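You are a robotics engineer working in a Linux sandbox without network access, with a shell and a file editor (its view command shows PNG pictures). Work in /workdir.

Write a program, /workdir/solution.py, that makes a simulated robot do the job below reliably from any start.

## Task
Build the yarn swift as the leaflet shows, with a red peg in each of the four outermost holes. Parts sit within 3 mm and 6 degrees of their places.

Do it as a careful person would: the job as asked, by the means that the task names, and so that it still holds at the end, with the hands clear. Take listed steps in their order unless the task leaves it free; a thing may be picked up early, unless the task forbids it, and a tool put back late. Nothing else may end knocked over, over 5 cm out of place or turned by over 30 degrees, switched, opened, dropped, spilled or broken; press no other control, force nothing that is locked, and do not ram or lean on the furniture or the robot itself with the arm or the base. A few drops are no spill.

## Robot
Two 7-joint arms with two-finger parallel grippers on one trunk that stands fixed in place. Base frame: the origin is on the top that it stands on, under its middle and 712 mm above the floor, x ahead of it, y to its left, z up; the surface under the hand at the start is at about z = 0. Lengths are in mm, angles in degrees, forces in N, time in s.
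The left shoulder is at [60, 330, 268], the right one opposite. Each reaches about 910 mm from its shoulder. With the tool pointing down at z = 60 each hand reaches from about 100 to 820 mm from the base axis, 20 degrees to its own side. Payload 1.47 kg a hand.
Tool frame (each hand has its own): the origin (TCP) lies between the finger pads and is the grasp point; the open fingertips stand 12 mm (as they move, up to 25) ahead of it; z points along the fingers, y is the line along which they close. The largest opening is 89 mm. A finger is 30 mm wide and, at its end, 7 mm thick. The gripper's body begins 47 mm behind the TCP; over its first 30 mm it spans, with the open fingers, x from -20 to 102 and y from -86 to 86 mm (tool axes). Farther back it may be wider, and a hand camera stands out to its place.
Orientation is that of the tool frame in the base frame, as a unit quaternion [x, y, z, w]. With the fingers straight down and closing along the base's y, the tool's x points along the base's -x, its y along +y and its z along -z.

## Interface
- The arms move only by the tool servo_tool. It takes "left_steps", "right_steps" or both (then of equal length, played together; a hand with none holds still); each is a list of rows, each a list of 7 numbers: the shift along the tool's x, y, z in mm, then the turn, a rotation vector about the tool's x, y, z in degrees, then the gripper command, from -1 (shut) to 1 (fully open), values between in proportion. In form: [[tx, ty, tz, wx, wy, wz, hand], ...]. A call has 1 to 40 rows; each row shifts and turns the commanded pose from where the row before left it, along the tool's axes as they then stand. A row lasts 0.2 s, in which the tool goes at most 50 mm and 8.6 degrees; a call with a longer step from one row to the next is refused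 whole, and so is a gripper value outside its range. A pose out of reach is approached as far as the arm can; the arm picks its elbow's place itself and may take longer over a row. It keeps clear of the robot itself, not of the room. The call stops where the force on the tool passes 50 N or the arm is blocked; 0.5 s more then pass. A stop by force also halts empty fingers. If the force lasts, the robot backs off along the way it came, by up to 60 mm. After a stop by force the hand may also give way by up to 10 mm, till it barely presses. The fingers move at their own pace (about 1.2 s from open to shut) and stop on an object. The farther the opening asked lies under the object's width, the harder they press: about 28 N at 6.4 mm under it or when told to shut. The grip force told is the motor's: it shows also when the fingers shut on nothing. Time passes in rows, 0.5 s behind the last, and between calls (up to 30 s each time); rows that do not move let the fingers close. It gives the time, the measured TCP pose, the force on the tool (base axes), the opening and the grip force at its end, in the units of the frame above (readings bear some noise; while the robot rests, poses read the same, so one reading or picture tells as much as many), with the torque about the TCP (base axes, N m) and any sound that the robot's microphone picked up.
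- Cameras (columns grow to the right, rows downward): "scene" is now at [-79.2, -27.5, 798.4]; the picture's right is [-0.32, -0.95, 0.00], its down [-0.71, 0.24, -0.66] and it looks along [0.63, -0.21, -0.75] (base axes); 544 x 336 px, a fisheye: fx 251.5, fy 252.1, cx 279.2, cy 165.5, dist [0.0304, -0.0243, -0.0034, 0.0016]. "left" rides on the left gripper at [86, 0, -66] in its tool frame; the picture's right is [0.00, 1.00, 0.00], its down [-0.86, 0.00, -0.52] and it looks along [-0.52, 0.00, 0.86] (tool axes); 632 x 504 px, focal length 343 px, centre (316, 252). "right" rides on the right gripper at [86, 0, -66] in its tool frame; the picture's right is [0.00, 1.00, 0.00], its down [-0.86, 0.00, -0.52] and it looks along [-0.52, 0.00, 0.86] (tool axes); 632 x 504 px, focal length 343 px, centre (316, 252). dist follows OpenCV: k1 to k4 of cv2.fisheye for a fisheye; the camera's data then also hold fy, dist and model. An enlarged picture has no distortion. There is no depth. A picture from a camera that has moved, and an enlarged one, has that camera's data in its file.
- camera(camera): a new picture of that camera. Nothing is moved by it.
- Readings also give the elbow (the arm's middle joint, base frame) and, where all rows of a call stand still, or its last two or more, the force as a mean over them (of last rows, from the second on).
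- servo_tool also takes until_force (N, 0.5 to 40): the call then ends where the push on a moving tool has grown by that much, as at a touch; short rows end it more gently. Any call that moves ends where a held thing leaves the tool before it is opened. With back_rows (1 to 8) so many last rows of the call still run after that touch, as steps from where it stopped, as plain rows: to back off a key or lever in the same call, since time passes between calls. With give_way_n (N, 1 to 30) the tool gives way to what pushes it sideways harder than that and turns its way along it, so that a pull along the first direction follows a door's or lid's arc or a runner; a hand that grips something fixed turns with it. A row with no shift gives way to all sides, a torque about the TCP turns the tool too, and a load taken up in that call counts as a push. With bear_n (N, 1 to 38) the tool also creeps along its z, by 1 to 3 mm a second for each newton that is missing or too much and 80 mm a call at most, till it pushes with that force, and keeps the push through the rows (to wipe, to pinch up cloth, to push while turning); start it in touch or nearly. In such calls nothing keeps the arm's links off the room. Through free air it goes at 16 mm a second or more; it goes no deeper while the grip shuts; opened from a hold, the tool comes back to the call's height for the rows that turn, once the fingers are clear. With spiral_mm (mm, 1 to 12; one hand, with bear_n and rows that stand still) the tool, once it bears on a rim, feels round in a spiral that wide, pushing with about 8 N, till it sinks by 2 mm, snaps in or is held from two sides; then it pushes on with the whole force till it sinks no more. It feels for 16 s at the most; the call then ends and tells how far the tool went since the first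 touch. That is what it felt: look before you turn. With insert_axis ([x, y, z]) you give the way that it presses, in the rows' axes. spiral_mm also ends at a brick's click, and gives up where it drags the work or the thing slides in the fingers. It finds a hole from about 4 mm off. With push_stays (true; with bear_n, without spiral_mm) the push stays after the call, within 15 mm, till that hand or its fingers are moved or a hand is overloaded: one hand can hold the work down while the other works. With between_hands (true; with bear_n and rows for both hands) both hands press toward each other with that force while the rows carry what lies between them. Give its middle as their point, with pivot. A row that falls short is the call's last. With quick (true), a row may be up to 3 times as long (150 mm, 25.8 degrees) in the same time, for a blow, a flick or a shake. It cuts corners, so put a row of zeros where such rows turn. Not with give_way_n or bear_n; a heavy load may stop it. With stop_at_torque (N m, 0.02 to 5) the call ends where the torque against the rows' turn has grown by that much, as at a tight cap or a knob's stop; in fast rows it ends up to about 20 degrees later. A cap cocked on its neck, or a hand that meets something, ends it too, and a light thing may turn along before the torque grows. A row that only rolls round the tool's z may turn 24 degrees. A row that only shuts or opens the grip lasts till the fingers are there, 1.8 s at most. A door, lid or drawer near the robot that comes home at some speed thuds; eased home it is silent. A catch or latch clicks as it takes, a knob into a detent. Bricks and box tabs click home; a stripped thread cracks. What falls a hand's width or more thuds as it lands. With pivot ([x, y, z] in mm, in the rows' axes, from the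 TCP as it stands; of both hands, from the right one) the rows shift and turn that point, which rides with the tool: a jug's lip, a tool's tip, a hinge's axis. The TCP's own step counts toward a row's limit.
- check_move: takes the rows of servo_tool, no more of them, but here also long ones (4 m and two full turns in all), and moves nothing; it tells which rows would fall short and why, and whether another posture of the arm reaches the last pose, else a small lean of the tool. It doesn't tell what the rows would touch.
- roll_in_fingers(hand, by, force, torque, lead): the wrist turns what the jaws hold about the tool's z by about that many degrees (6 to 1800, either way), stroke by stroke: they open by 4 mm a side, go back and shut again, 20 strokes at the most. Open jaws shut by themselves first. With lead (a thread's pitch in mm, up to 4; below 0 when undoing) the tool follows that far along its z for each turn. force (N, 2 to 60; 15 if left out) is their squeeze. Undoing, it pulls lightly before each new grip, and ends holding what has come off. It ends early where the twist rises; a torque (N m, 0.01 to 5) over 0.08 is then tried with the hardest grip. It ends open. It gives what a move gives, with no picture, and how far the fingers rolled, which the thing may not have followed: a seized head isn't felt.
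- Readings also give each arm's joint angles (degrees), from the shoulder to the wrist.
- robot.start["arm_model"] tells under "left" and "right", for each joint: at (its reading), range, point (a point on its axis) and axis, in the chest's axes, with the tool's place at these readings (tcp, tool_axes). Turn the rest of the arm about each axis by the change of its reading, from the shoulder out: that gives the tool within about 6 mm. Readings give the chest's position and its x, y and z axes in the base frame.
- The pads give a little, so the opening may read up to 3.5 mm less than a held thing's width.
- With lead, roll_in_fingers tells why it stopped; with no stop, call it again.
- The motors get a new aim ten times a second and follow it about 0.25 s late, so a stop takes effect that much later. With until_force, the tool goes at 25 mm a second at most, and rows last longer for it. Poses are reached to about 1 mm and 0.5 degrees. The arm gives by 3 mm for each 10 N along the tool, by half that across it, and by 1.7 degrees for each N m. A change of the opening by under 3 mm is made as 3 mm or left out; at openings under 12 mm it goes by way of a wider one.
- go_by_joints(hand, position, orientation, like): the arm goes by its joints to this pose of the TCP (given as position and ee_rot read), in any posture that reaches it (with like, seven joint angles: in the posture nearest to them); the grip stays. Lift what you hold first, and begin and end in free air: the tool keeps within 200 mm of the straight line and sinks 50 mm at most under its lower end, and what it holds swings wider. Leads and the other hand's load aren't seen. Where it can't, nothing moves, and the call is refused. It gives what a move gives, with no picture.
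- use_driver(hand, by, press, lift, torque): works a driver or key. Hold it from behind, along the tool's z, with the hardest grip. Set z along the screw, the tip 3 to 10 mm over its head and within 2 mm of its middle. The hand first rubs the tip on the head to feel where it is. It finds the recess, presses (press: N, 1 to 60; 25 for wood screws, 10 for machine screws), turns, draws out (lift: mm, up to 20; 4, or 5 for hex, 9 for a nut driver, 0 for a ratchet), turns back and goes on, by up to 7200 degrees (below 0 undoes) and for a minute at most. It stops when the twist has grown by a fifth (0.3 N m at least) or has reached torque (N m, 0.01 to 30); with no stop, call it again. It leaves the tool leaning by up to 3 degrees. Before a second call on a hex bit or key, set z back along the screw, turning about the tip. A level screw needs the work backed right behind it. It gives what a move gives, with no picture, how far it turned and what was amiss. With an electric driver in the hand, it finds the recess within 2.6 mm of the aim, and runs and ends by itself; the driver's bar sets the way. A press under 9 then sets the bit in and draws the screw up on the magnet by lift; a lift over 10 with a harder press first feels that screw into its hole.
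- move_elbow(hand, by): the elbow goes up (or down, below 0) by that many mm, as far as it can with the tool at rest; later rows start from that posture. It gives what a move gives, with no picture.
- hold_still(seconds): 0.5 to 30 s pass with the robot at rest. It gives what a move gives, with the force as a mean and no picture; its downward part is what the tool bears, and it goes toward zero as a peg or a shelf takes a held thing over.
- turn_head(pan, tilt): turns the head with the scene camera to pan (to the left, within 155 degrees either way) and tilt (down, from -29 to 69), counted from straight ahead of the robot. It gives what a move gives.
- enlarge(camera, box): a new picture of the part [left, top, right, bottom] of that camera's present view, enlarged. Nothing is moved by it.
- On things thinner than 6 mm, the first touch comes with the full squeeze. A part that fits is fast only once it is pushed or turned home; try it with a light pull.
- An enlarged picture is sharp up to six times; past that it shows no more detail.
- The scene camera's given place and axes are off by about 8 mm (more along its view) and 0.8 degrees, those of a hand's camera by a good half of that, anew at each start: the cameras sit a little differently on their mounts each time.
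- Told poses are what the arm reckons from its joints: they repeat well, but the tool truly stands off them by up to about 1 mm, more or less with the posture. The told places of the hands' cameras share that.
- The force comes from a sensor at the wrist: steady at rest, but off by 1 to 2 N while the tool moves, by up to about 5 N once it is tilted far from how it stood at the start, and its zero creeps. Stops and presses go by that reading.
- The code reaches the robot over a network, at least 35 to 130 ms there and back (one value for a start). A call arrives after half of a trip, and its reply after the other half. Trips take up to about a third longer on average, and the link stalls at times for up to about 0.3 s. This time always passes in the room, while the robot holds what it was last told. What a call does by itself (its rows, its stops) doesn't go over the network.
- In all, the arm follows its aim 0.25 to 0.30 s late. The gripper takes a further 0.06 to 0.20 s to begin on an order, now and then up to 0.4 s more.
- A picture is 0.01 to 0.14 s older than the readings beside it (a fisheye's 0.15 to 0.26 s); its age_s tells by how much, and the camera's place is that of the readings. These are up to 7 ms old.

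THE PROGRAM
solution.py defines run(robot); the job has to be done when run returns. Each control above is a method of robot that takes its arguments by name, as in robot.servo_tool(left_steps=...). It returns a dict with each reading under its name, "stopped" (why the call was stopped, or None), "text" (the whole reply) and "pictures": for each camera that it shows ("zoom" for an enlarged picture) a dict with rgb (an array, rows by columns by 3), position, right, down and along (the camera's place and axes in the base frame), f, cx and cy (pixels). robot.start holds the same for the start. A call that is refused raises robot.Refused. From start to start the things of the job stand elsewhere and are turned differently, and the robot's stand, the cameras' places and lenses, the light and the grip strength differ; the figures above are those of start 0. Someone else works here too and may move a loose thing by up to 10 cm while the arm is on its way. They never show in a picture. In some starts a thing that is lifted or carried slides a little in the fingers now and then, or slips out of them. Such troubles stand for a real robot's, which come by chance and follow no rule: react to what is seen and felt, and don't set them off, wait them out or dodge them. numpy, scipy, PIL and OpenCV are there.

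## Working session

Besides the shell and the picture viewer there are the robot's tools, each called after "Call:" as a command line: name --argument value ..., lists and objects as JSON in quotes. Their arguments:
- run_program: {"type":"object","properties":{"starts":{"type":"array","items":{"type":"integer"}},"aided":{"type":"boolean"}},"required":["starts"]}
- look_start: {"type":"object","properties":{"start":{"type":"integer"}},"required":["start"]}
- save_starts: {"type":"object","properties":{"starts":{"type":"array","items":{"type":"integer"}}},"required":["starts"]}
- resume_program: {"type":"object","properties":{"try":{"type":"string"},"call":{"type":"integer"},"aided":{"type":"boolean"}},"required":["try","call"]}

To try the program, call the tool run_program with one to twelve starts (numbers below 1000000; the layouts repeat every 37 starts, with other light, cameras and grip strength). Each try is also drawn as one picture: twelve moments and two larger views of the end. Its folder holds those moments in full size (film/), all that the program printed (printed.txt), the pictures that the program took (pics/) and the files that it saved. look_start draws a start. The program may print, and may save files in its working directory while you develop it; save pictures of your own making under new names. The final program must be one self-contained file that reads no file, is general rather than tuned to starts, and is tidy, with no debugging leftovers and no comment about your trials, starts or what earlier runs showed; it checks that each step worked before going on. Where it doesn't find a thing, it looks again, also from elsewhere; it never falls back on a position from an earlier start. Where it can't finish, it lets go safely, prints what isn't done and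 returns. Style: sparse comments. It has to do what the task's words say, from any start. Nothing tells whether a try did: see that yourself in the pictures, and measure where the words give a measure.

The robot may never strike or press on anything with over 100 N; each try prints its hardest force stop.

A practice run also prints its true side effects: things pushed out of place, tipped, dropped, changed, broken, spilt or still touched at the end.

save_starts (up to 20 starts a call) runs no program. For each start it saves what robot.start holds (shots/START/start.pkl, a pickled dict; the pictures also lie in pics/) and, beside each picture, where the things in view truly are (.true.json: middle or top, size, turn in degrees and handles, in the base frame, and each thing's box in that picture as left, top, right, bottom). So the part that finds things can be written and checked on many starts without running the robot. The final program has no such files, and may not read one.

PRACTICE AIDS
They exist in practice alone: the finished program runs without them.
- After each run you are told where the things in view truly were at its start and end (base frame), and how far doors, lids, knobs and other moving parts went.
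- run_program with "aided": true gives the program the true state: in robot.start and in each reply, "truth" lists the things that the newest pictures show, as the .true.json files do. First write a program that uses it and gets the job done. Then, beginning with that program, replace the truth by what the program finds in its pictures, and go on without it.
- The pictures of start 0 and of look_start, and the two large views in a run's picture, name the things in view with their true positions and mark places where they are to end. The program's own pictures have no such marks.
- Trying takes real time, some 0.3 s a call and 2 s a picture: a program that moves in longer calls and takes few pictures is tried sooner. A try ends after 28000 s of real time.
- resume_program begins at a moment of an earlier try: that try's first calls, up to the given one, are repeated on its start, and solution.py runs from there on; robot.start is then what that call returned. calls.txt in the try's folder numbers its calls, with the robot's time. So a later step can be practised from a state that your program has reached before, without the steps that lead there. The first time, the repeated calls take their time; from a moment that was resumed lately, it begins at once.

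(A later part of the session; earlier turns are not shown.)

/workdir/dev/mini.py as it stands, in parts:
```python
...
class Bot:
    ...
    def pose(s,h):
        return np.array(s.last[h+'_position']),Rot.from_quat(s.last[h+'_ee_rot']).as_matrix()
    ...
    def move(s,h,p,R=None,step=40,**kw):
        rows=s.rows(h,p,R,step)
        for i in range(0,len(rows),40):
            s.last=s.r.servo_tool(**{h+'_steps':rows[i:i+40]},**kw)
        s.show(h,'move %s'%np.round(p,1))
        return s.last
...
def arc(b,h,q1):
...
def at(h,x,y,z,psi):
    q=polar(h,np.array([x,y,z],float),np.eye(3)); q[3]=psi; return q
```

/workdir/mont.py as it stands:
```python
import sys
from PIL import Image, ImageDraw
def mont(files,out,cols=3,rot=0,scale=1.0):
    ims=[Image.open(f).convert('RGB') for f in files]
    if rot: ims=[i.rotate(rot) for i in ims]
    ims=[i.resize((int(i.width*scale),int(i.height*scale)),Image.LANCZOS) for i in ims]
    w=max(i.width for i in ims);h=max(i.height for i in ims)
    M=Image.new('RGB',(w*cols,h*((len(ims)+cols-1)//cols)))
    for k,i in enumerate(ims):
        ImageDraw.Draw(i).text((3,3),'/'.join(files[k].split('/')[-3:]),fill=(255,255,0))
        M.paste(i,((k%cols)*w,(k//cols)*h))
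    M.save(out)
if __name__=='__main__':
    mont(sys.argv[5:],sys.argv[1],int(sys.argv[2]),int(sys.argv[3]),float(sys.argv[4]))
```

```bash
cd /workdir; d=$(ls -d runs/*|tail -1); cat $d/log.txt | sed 's/"[a-z]* joints allow a turn about the tool.s z of"//' | grep -v 'pic time' | cut -c1-330; grep 'pic time' $d/log.txt | head -6; ls $d/pics/*.png | xargs -n1 basename | tr '\n' ' '; df -h /workdir
```

```text
arc [355.4 382.1 300. ] 21.3 left [354.9, 381.7, 300.0] [0.996, 0.087, 0.0, 0.001] F [0.1, 0.0, 0.0] T [0.01, 0.02, 0.0] open 88.7 0.0 [-12.5, -35.6, 1.8, 136.7, 1.2, 78.9, -1.2] None {: [260.0, -260.0]}
arc [ 330. -680.  330.] 26.7 right [329.5, -679.7, 329.8] [0.981, -0.192, 0.0, 0.0] F [0.2, 0.1, 0.3] T [-0.01, 0.03, 0.0] open 88.7 0.2 [-57.4, -7.4, 4.7, 108.3, 0.6, 79.0, -30.7] None {: [210.0, -140.0]}
arc [ 380. -400.  330.] 29.6 right [380.7, -399.6, 329.7] [0.994, -0.108, 0.001, 0.0] F [0.0, 0.2, 0.0] T [-0.03, -0.01, -0.01] open 88.7 0.0 [-45.7, -33.3, 24.6, 127.3, 13.3, 83.6, -13.7] None {: [250.0, -180.0]}
arc [ 330. -120.  330.] 32.3 right [330.4, -120.6, 330.3] [0.998, 0.067, 0.0, -0.001] F [0.2, 0.1, -0.2] T [-0.01, 0.03, 0.0] open 88.7 0.1 [-27.4, -43.5, 44.3, 123.6, 28.8, 90.5, 0.4] None {: [130.0, -200.0]}
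arc [ 300. -200.  150.] 35.6 right [300.3, -200.6, 150.2] [0.811, -0.585, -0.002, 0.001] F [0.1, 0.3, -0.1] T [-0.04, 0.02, 0.0] open 88.7 0.0 [-36.3, -66.2, 58.2, 156.5, 52.2, 80.0, 55.5] None {: [130.0, -330.0]}
arc [ 300. -200.  150.] 39.5 right [300.6, -200.1, 150.2] [0.969, 0.247, 0.001, 0.0] F [0.1, 0.1, 0.0] T [-0.02, 0.01, 0.0] open 88.7 0.1 [-19.6, -49.1, 46.8, 159.0, 37.6, 64.7, -31.4] None {: [230.0, -230.0]}
arc [ 300. -200.  150.] 43.4 right [300.5, -200.4, 150.1] [0.434, 0.901, -0.001, 0.002] F [0.1, 0.1, 0.4] T [-0.01, 0.01, 0.0] open 88.7 0.0 [0.3, -39.0, 28.6, 160.6, 20.9, 56.6, -117.1] None {: [330.0, -130.0]}
 44.6 right [300.5, -200.4, 150.1] [0.434, 0.901, -0.001, 0.002] F [0.2, 0.1, 0.5] T [-0.02, 0.02, 0.0] open 88.7 0.1 [0.3, -39.0, 28.6, 160.6, 20.9, 56.6, -117.1] None {}
 45.7 right [300.5, -200.4, 150.1] [0.434, 0.901, -0.001, 0.002] F [0.2, 0.3, 0.2] T [-0.05, 0.03, -0.01] open 88.7 0.1 [0.3, -39.0, 28.6, 160.6, 20.9, 56.6, -117.1] None {}
 46.8 right [300.5, -200.4, 150.1] [0.434, 0.901, -0.001, 0.002] F [0.0, 0.2, 0.2] T [-0.03, 0.0, 0.0] open 88.7 0.1 [0.3, -39.0, 28.6, 160.6, 20.9, 56.6, -117.1] None {}
 47.6 right [300.5, -200.4, 150.1] [0.434, 0.901, -0.001, 0.002] F [0.2, 0.1, 0.2] T [-0.03, 0.03, 0.0] open 88.7 0.0 [0.3, -39.0, 28.6, 160.6, 20.9, 56.6, -117.1] None {: [330.0, -130.0]}
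 48.4 right [300.5, -200.4, 150.1] [0.434, 0.901, -0.001, 0.002] F [0.0, 0.3, 0.3] T [-0.04, 0.0, 0.0] open 88.7 0.1 [0.3, -39.0, 28.6, 160.6, 20.9, 56.6, -117.1] None {: [330.0, -130.0]}
 49.2 right [300.5, -200.4, 150.1] [0.434, 0.901, -0.001, 0.002] F [0.2, 0.2, 0.3] T [-0.03, 0.03, -0.01] open 88.7 0.1 [0.3, -39.0, 28.6, 160.6, 20.9, 56.6, -117.1] None {: [330.0, -130.0]}
 50.0 right [300.5, -200.4, 150.1] [0.434, 0.901, -0.001, 0.002] F [0.2, 0.0, 0.5] T [0.0, 0.03, 0.0] open 88.7 0.1 [0.3, -39.0, 28.6, 160.6, 20.9, 56.6, -117.1] None {: [330.0, -130.0]}
 50.8 right [300.4, -199.3, 150.2] [0.434, 0.901, -0.001, 0.002] F [0.0, 0.0, 0.1] T [-0.01, 0.0, 0.0] open 88.7 0.0 [0.4, -38.9, 28.8, 160.5, 20.9, 56.5, -116.9] None {: [330.0, -130.0]}
 51.6 right [300.4, -199.4, 150.2] [0.434, 0.901, -0.001, 0.002] F [0.0, 0.2, -0.1] T [-0.03, 0.0, 0.0] open 88.7 0.1 [0.4, -38.9, 28.7, 160.5, 20.9, 56.5, -116.9] None {: [330.0, -130.0]}
{'stopped': None, 'text': 'every row is in reach', 'every row is in reach': '', 'truth': [{'name': 'swift cross foot', 'centre': [365.0, -140.0, 18.0], 'size': [220.0, 40.0, 24.0], 'yaw': -90.0, 'tilt': 0, 'foot_top_z': [6.0, 30.0]}, {'name': 'swift spindle', 'centre': [255.0, -100.0, 50.0], 'size': [12.0, 12.0, 88.0], 'yaw': -9
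arc [ 255. -100.  160.] 54.9 right [254.5, -100.1, 160.3] [0.907, 0.42, 0.001, -0.001] F [0.1, 0.3, 0.3] T [-0.05, 0.01, -0.01] open 88.7 0.0 [-7.1, -47.8, 53.0, 153.0, 40.4, 66.6, -33.6] None {: [170.0, -230.0]}
grip 40 56.5 right [254.5, -100.1, 160.2] [0.907, 0.42, 0.001, -0.002] F [0.1, 0.1, 0.2] T [-0.02, 0.01, -0.01] open 40.0 0.0 [-7.1, -47.8, 53.0, 153.0, 40.4, 66.5, -33.6] None {: [170.0, -230.0]}
move [ 255 -100   88] 57.5 right [255.2, -100.1, 87.7] [0.907, 0.42, -0.001, -0.001] F [-0.1, 0.0, 0.2] T [0.01, 0.0, 0.0] open 40.0 0.1 [-12.1, -39.0, 66.6, 158.0, 48.0, 51.3, -35.7] None {: [220.0, -160.0]}
grip 0 59.1 right [255.3, -100.1, 87.8] [0.907, 0.42, 0.0, -0.002] F [-0.1, -0.1, 0.3] T [-0.03, -0.01, 0.0] open 11.9 27.8 [-12.0, -39.1, 66.5, 158.0, 48.1, 51.2, -35.7] None {: [220.0, -160.0]}
move [ 255 -100  160] 60.8 right [255.2, -100.1, 160.1] [0.908, 0.42, 0.0, -0.002] F [0.4, 0.3, -0.5] T [-0.04, 0.06, -0.02] open 11.9 27.8 [-7.8, -48.1, 53.5, 152.8, 40.8, 67.0, -34.0] None {: [170.0, -230.0]}
arc [ 300. -100.  160.] 63.2 right [299.8, -99.7, 160.1] [1.0, 0.0, -0.001, 0.002] F [-0.1, 0.3, -0.5] T [-0.05, 0.0, -0.01] open 11.9 28.1 [-25.4, -49.4, 62.7, 146.6, 46.0, 69.6, 6.2] None {: [120.0, -210.0]}
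arc [300. 200. 250.] 66.2 left [300.2, 200.9, 249.7] [0.756, 0.654, 0.001, -0.001] F [0.4, 0.0, 0.2] T [0.0, 0.07, 0.0] open 88.7 0.1 [-16.7, -51.2, 33.7, 146.8, 26.0, 80.3, 83.0] None {: [360.0, -110.0]}
move [300 200 230] 68.2 left [300.7, 199.8, 230.3] [0.653, 0.654, -0.27, 0.27] F [0.4, -1.1, 2.9] T [0.43, 0.03, -0.04] open 88.7 0.0 [-15.7, -44.5, 6.9, 160.9, 49.7, 80.1, 62.3] None {: [320.0, -120.0]}
arc [ 300. -100.  160.] 72.0 right [299.4, -99.4, 159.8] [-0.704, 0.711, 0.001, 0.003] F [-0.2, 0.0, -0.7] T [-0.01, -0.04, -0.01] open 11.9 28.1 [-35.5, -67.1, 66.1, 145.1, 58.2, 83.9, 86.8] None {: [30.0, -300.0]}
move [ 300 -200  100] 73.4 right [300.4, -200.8, 100.2] [-0.704, 0.71, 0.001, 0.003] F [0.1, 0.4, -0.6] T [-0.07, 0.03, -0.01] open 11.9 28.0 [-37.7, -65.8, 68.5, 160.5, 62.3, 74.1, 71.6] None {: [110.0, -340.0]}
move [ 300 -200   85] 75.3 right [300.2, -199.9, 85.4] [-0.681, 0.684, -0.184, -0.184] F [-0.3, 0.7, 0.2] T [-0.03, -0.03, 0.0] open 11.9 27.6 [-39.2, -65.7, 86.4, 148.5, 41.9, 71.0, 94.9] None {: [0.0, -320.0]}
grip 89 77.3 right [300.4, -199.5, 85.7] [-0.681, 0.683, -0.186, -0.185] F [0.0, 0.6, 0.9] T [-0.01, 0.0, -0.01] open 88.7 0.2 [-39.2, -65.8, 86.5, 148.4, 41.8, 71.1, 95.0] None {: [0.0, -320.0]}
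move [ 300 -200  160] 78.3 right [299.9, -199.9, 160.3] [-0.682, 0.683, -0.186, -0.183] F [0.2, 0.6, 0.5] T [-0.04, 0.03, -0.02] open 88.7 0.1 [-35.9, -66.2, 72.8, 145.1, 31.9, 80.0, 93.5] None {: [0.0, -310.0]}
move [ 300 -100  160] 80.0 right [300.1, -100.5, 159.5] [-0.706, 0.708, 0.0, -0.004] F [-0.1, 0.1, 0.2] T [-0.01, -0.02, 0.0] open 88.7 0.0 [-30.8, -57.1, 65.2, 145.5, 51.7, 76.0, 91.3] None {: [80.0, -300.0]}
arc [ 330. -200.  330.] 84.4 right [329.8, -201.0, 329.6] [0.975, 0.224, -0.001, -0.004] F [0.0, 0.2, 0.0] T [-0.03, 0.01, -0.01] open 88.7 0.0 [-10.7, -39.9, 24.7, 130.9, 16.0, 86.6, -18.2] None {: [260.0, -260.0]}
pic time 0.6317570209503174 ['stopped', 'text', 'taken', 'truth', 'pictures']
pic time 0.7673568725585938 ['stopped', 'text', 'taken', 'truth', 'pictures']
pic time 1.0182840824127197 ['stopped', 'text', 'taken', 'truth', 'pictures']
pic time 0.5897789001464844 ['stopped', 'text', 'taken', 'truth', 'pictures']
pic time 0.5882389545440674 ['stopped', 'text', 'taken', 'truth', 'pictures']
pic time 0.45606470108032227 ['stopped', 'text', 'taken', 'truth', 'pictures']
000_left.png 000_right.png 000_scene.png 003_scene.png 006_scene.png 010_scene.png 013_scene.png 018_right.png 020_right.png 023_right.png 025_right.png 028_right.png 030_right.png 031_zoom.png 054_left.png 056_zoom.png 057_zoom.png 059_left.png 060_zoom.png 068_left.png 069_zoom.png 070_right.png 072_right.png Filesystem      Size  Used Avail Use% Mounted on
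/dev/vda        252G  1.6G   80G   2% /
```

```bash
cd /workdir; d=runs/007_start0/pics; python3 mont.py pics/a.png 4 0 0.7 $d/003*.png $d/006*.png $d/010*.png $d/013*.png $d/018*.png $d/02[035]*.png; python3 mont.py pics/b.png 3 0 1 $d/05[67]*.png $d/060*.png $d/069*.png $d/07[02]*.png; grep -o "}, [0-9.]*$\|} [0-9.]*$" runs/007_start0/log.txt
```

```text
} 0.08005285263061523
```

View /workdir/pics/a.png

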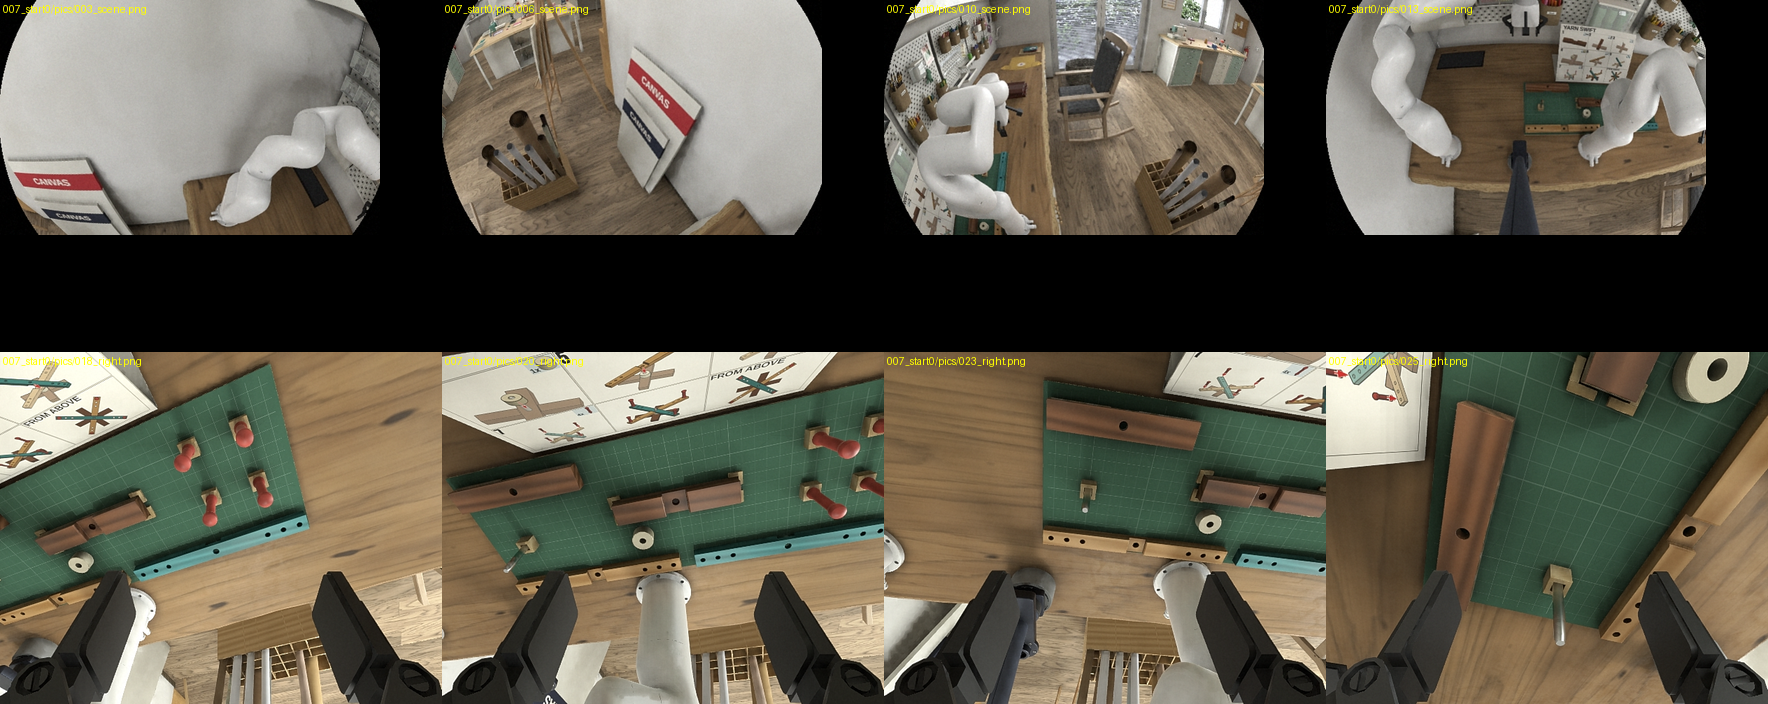

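View /workdir/pics/b.png

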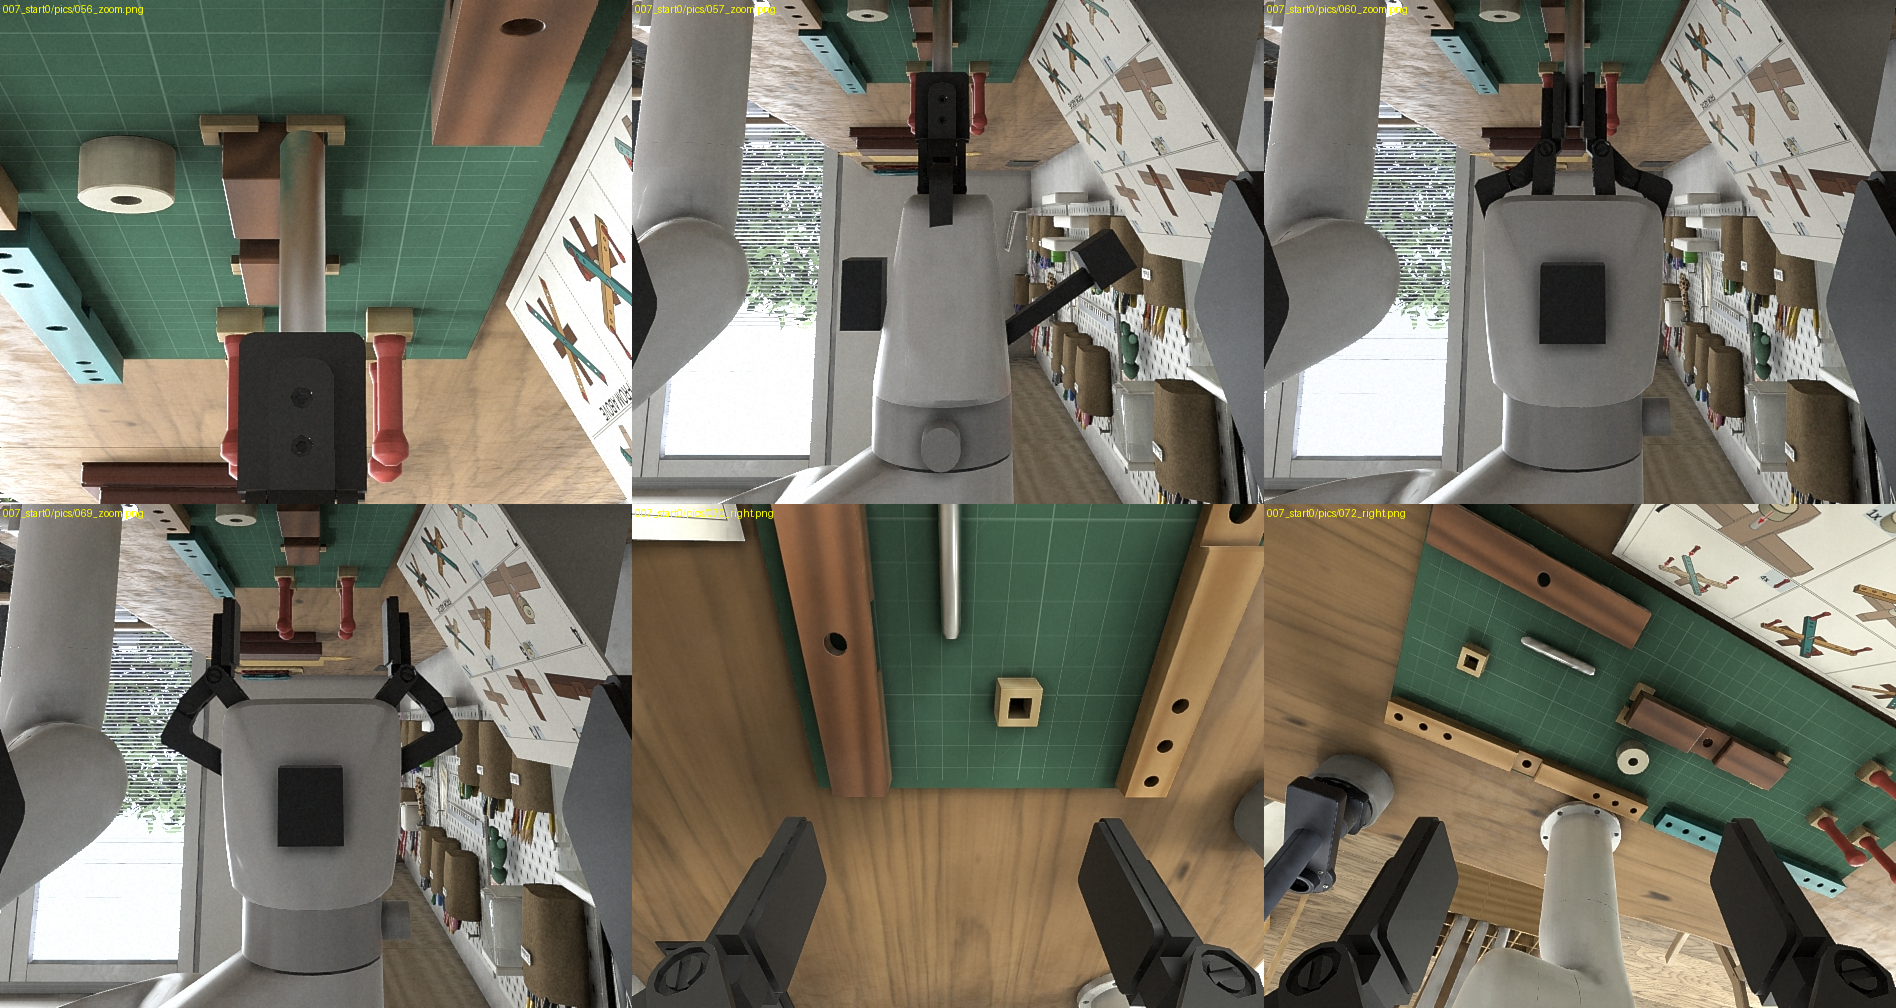

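```bash
cd /workdir; cat > dev/o1.py <<'E'
import pickle,numpy as np,cv2
from scipy.spatial.transform import Rotation as Rot
D=pickle.load(open('runs/007_start0/data.pkl','rb'))
def ortho(p,x0,x1,y0,y1,z,s):
    X,Y=np.meshgrid(np.arange(x1,x0,-s),np.arange(y1,y0,-s),indexing='ij')
    d=np.stack([X,Y,0*X+z],-1)-p['position']; w=d@p['along']
    return cv2.remap(p['rgb'],(p['cx']+p['f']*(d@p['right'])/w-.5).astype('f4'),(p['cy']+p['f']*(d@p['down'])/w-.5).astype('f4'),cv2.INTER_CUBIC)
C=[d for d in D if d['tag']=='cal']
o=[ortho(d['pic'],100,430,-800,0,6,0.5) for d in (C[0],C[2],C[4])]
o=np.vstack(o); o=np.clip(o.astype(float)*1.8,0,255).astype('u1')
cv2.imwrite('pics/a.png',o[...,::-1])
for d in D:
    if d['cam']!='scene':
        h=d['cam'];s=d['state'];p=d['pic'];R=Rot.from_quat(s[h+'_ee_rot']).as_matrix()
        print(h,np.round(R.T@(p['position']-s[h+'_position']),2),np.round(R.T@p['along'],4),np.round(R.T@p['right'],4))
for s in range(8):
    d=pickle.load(open(f'shots/{s}/start.pkl','rb'))
    for h in ('left','right'):
        p=d['pictures'][h];R=Rot.from_quat(d[h+'_ee_rot']).as_matrix()
        print(s,h,np.round(R.T@(p['position']-d[h+'_position']),2),np.round(R.T@p['along'],4),np.round(R.T@p['right'],4))
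E
python3 dev/o1.py
```

```text
right [ 85.8    0.71 -66.1 ] [-5.169e-01 -1.000e-04  8.561e-01] [1.e-04 1.e+00 3.e-04]
right [ 85.57   0.65 -66.03] [-5.177e-01 -5.000e-04  8.556e-01] [-4.e-04  1.e+00  4.e-04]
right [ 85.57  -0.09 -65.99] [-5.177e-01  3.000e-04  8.555e-01] [1.300e-03 9.999e-01 4.000e-04]
right [ 86.16   0.92 -65.98] [-5.168e-01  4.000e-04  8.562e-01] [ 5.e-04  1.e+00 -1.e-04]
right [ 85.56  -0.2  -66.03] [-0.5173 -0.0012  0.8558] [3.000e-04 9.999e-01 1.500e-03]
right [ 86.8   -0.65 -65.99] [-5.161e-01 -5.000e-04  8.565e-01] [-3.e-04  1.e+00  3.e-04]
right [ 86.8   -0.65 -65.99] [-5.161e-01 -6.000e-04  8.565e-01] [-4.e-04  1.e+00  3.e-04]
left [ 87.16  -0.95 -65.68] [-0.5165  0.0009  0.8563] [ 1.2e-03  1.0e+00 -3.0e-04]
left [ 87.09  -0.85 -65.6 ] [-5.172e-01  8.000e-04  8.559e-01] [ 6.e-04  1.e+00 -5.e-04]
left [ 87.09  -0.85 -65.46] [-5.177e-01  6.000e-04  8.556e-01] [ 6.e-04  1.e+00 -2.e-04]
left [ 87.02  -0.85 -65.53] [-5.170e-01  1.000e-04  8.559e-01] [5.e-04 1.e+00 3.e-04]
left [ 87.02  -0.85 -65.53] [-5.170e-01  1.000e-04  8.559e-01] [5.e-04 1.e+00 2.e-04]
left [ 87.09  -0.85 -65.6 ] [-5.170e-01  1.000e-04  8.559e-01] [5.e-04 1.e+00 3.e-04]
left [ 87.09  -0.85 -65.6 ] [-5.170e-01  1.000e-04  8.559e-01] [5.e-04 1.e+00 3.e-04]
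right [ 86.98   0.73 -65.71] [-0.519   0.0022  0.8548] [ 0.0024  1.     -0.0012]
right [ 8.573e+01  4.000e-02 -6.612e+01] [-5.178e-01 -1.000e-04  8.555e-01] [1.1e-03 1.0e+00 8.0e-04]
0 left [ 87.3  -0.1 -65.2] [-5.168e-01  7.000e-04  8.561e-01] [ 3.e-04  1.e+00 -6.e-04]
0 right [ 87.5   -0.17 -66.  ] [-0.5174  0.0014  0.8557] [ 1.5e-03  1.0e+00 -7.0e-04]
1 left [ 85.7  -0.9 -63.5] [-5.188e-01  2.000e-04  8.548e-01] [1.1e-03 1.0e+00 4.0e-04]
1 right [ 86.67  -1.09 -65.65] [-5.202e-01  8.000e-04  8.541e-01] [ 1.3e-03  1.0e+00 -2.0e-04]
2 left [ 85.5  -0.6 -65.1] [-5.180e-01 -3.000e-04  8.554e-01] [-1.4e-03  1.0e+00 -5.0e-04]
2 right [ 85.4  -0.6 -65.6] [-0.518  -0.0011  0.8554] [-9.e-04  1.e+00  6.e-04]
3 left [ 87.53   0.22 -65.13] [-5.190e-01  4.000e-04  8.548e-01] [ 3.e-04  1.e+00 -2.e-04]
3 right [ 87.4   0.2 -66.3] [-0.5183  0.0015  0.8553] [ 9.0e-04  1.0e+00 -1.2e-03]
4 left [ 85.9   0.8 -65.3] [-0.5173  0.0012  0.8558] [-2.0e-04  1.0e+00 -1.4e-03]
4 right [ 86.1   1.1 -66.1] [-0.5179  0.0011  0.8554] [-4.0e-04  1.0e+00 -1.5e-03]
5 left [ 85.43   0.2  -65.53] [-5.178e-01  2.000e-04  8.555e-01] [ 0.e+00  1.e+00 -2.e-04]
5 right [ 85.6   0.3 -66.2] [-5.166e-01  1.000e-04  8.563e-01] [-3.e-04  1.e+00 -2.e-04]
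6 left [ 85.93  -0.8  -65.83] [-5.168e-01 -2.000e-04  8.561e-01] [-7.e-04  1.e+00 -1.e-04]
6 right [ 86.13  -0.37 -66.03] [-0.5184 -0.0015  0.8551] [-7.0e-04  1.0e+00  1.4e-03]
7 left [ 85.9   0.6 -65.6] [-5.159e-01  1.000e-04  8.567e-01] [3.e-04 1.e+00 1.e-04]
7 right [ 86.    0.5 -66. ] [-5.161e-01  7.000e-04  8.566e-01] [-1.e-04  1.e+00 -9.e-04]
```

View /workdir/pics/a.png

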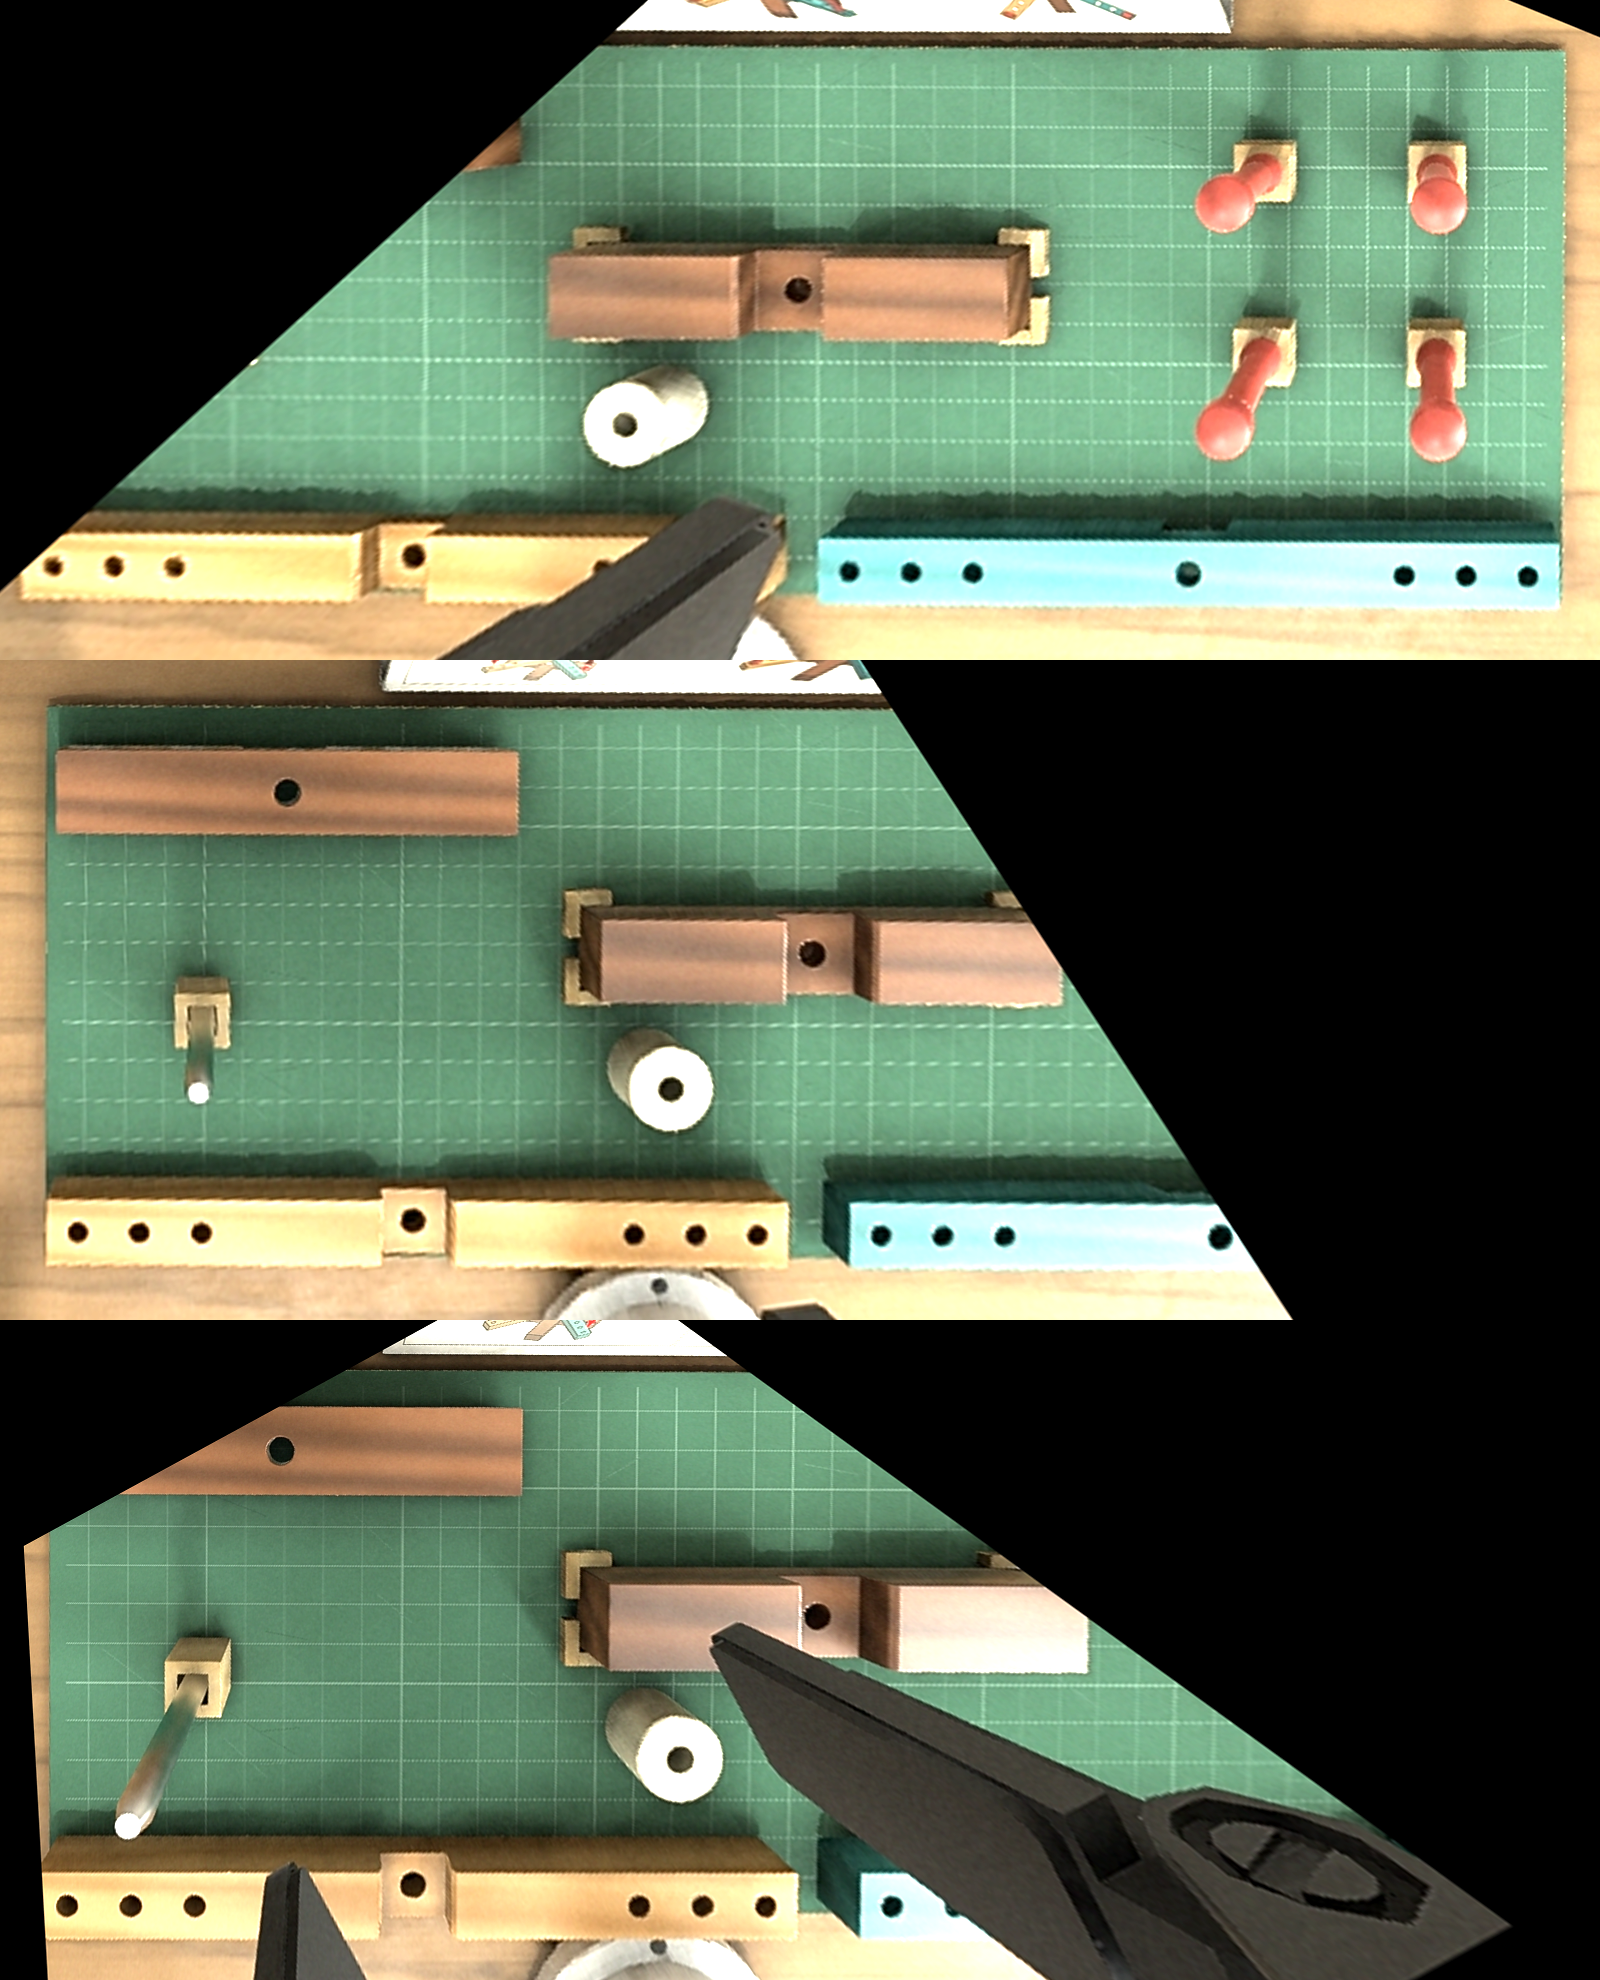

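```bash
cd /workdir; cat dev/mini.py > solution.py; cat >> solution.py <<'E'
def run(robot):
    b=Bot(robot); D=[]
    def st(): return {k:v for k,v in b.last.items() if k not in('pictures','truth','text')}
    def snap(h,tag=''):
        r=robot.camera(camera=h)
        D.append(dict(cam=h,tag=tag,pic=r['pictures'][h],truth=r.get('truth'),state=st())); return r['pictures'][h]
    yb=min(t['centre'][1] for t in robot.start['truth'] if t['name']=='swift peg')+315
    h,o=('right','left') if yb<0 else ('left','right')
    b.last=robot.turn_head(pan=0,tilt=62)
    p,R=b.pose(o); b.move(o,[p[0]-40,p[1],max(p[2],300)])
    arc(b,o,[0,280,300,0]); snap('scene','scene')
    s=1 if h=='right' else -1
    for dy in (-330,-110,110,330):
        q=at(h,380,yb+s*dy,330,0); q[3]=-q[0]*0.8; arc(b,h,q); snap(h,'survey')
    for dy,z,psi in ((200,150,-110),(150,170,0),(200,150,110),(-200,200,110)):
        arc(b,h,at(h,300,yb+s*dy,z,psi)); p=snap(h,'cal')
    z=robot.enlarge(camera=h,box=[60,20,560,420])['pictures']['zoom']; D.append(dict(cam=h,tag='zoom',pic=z,state=st()))
    pickle.dump(D,open('data.pkl','wb'))
E
```

```text
(no output)
```

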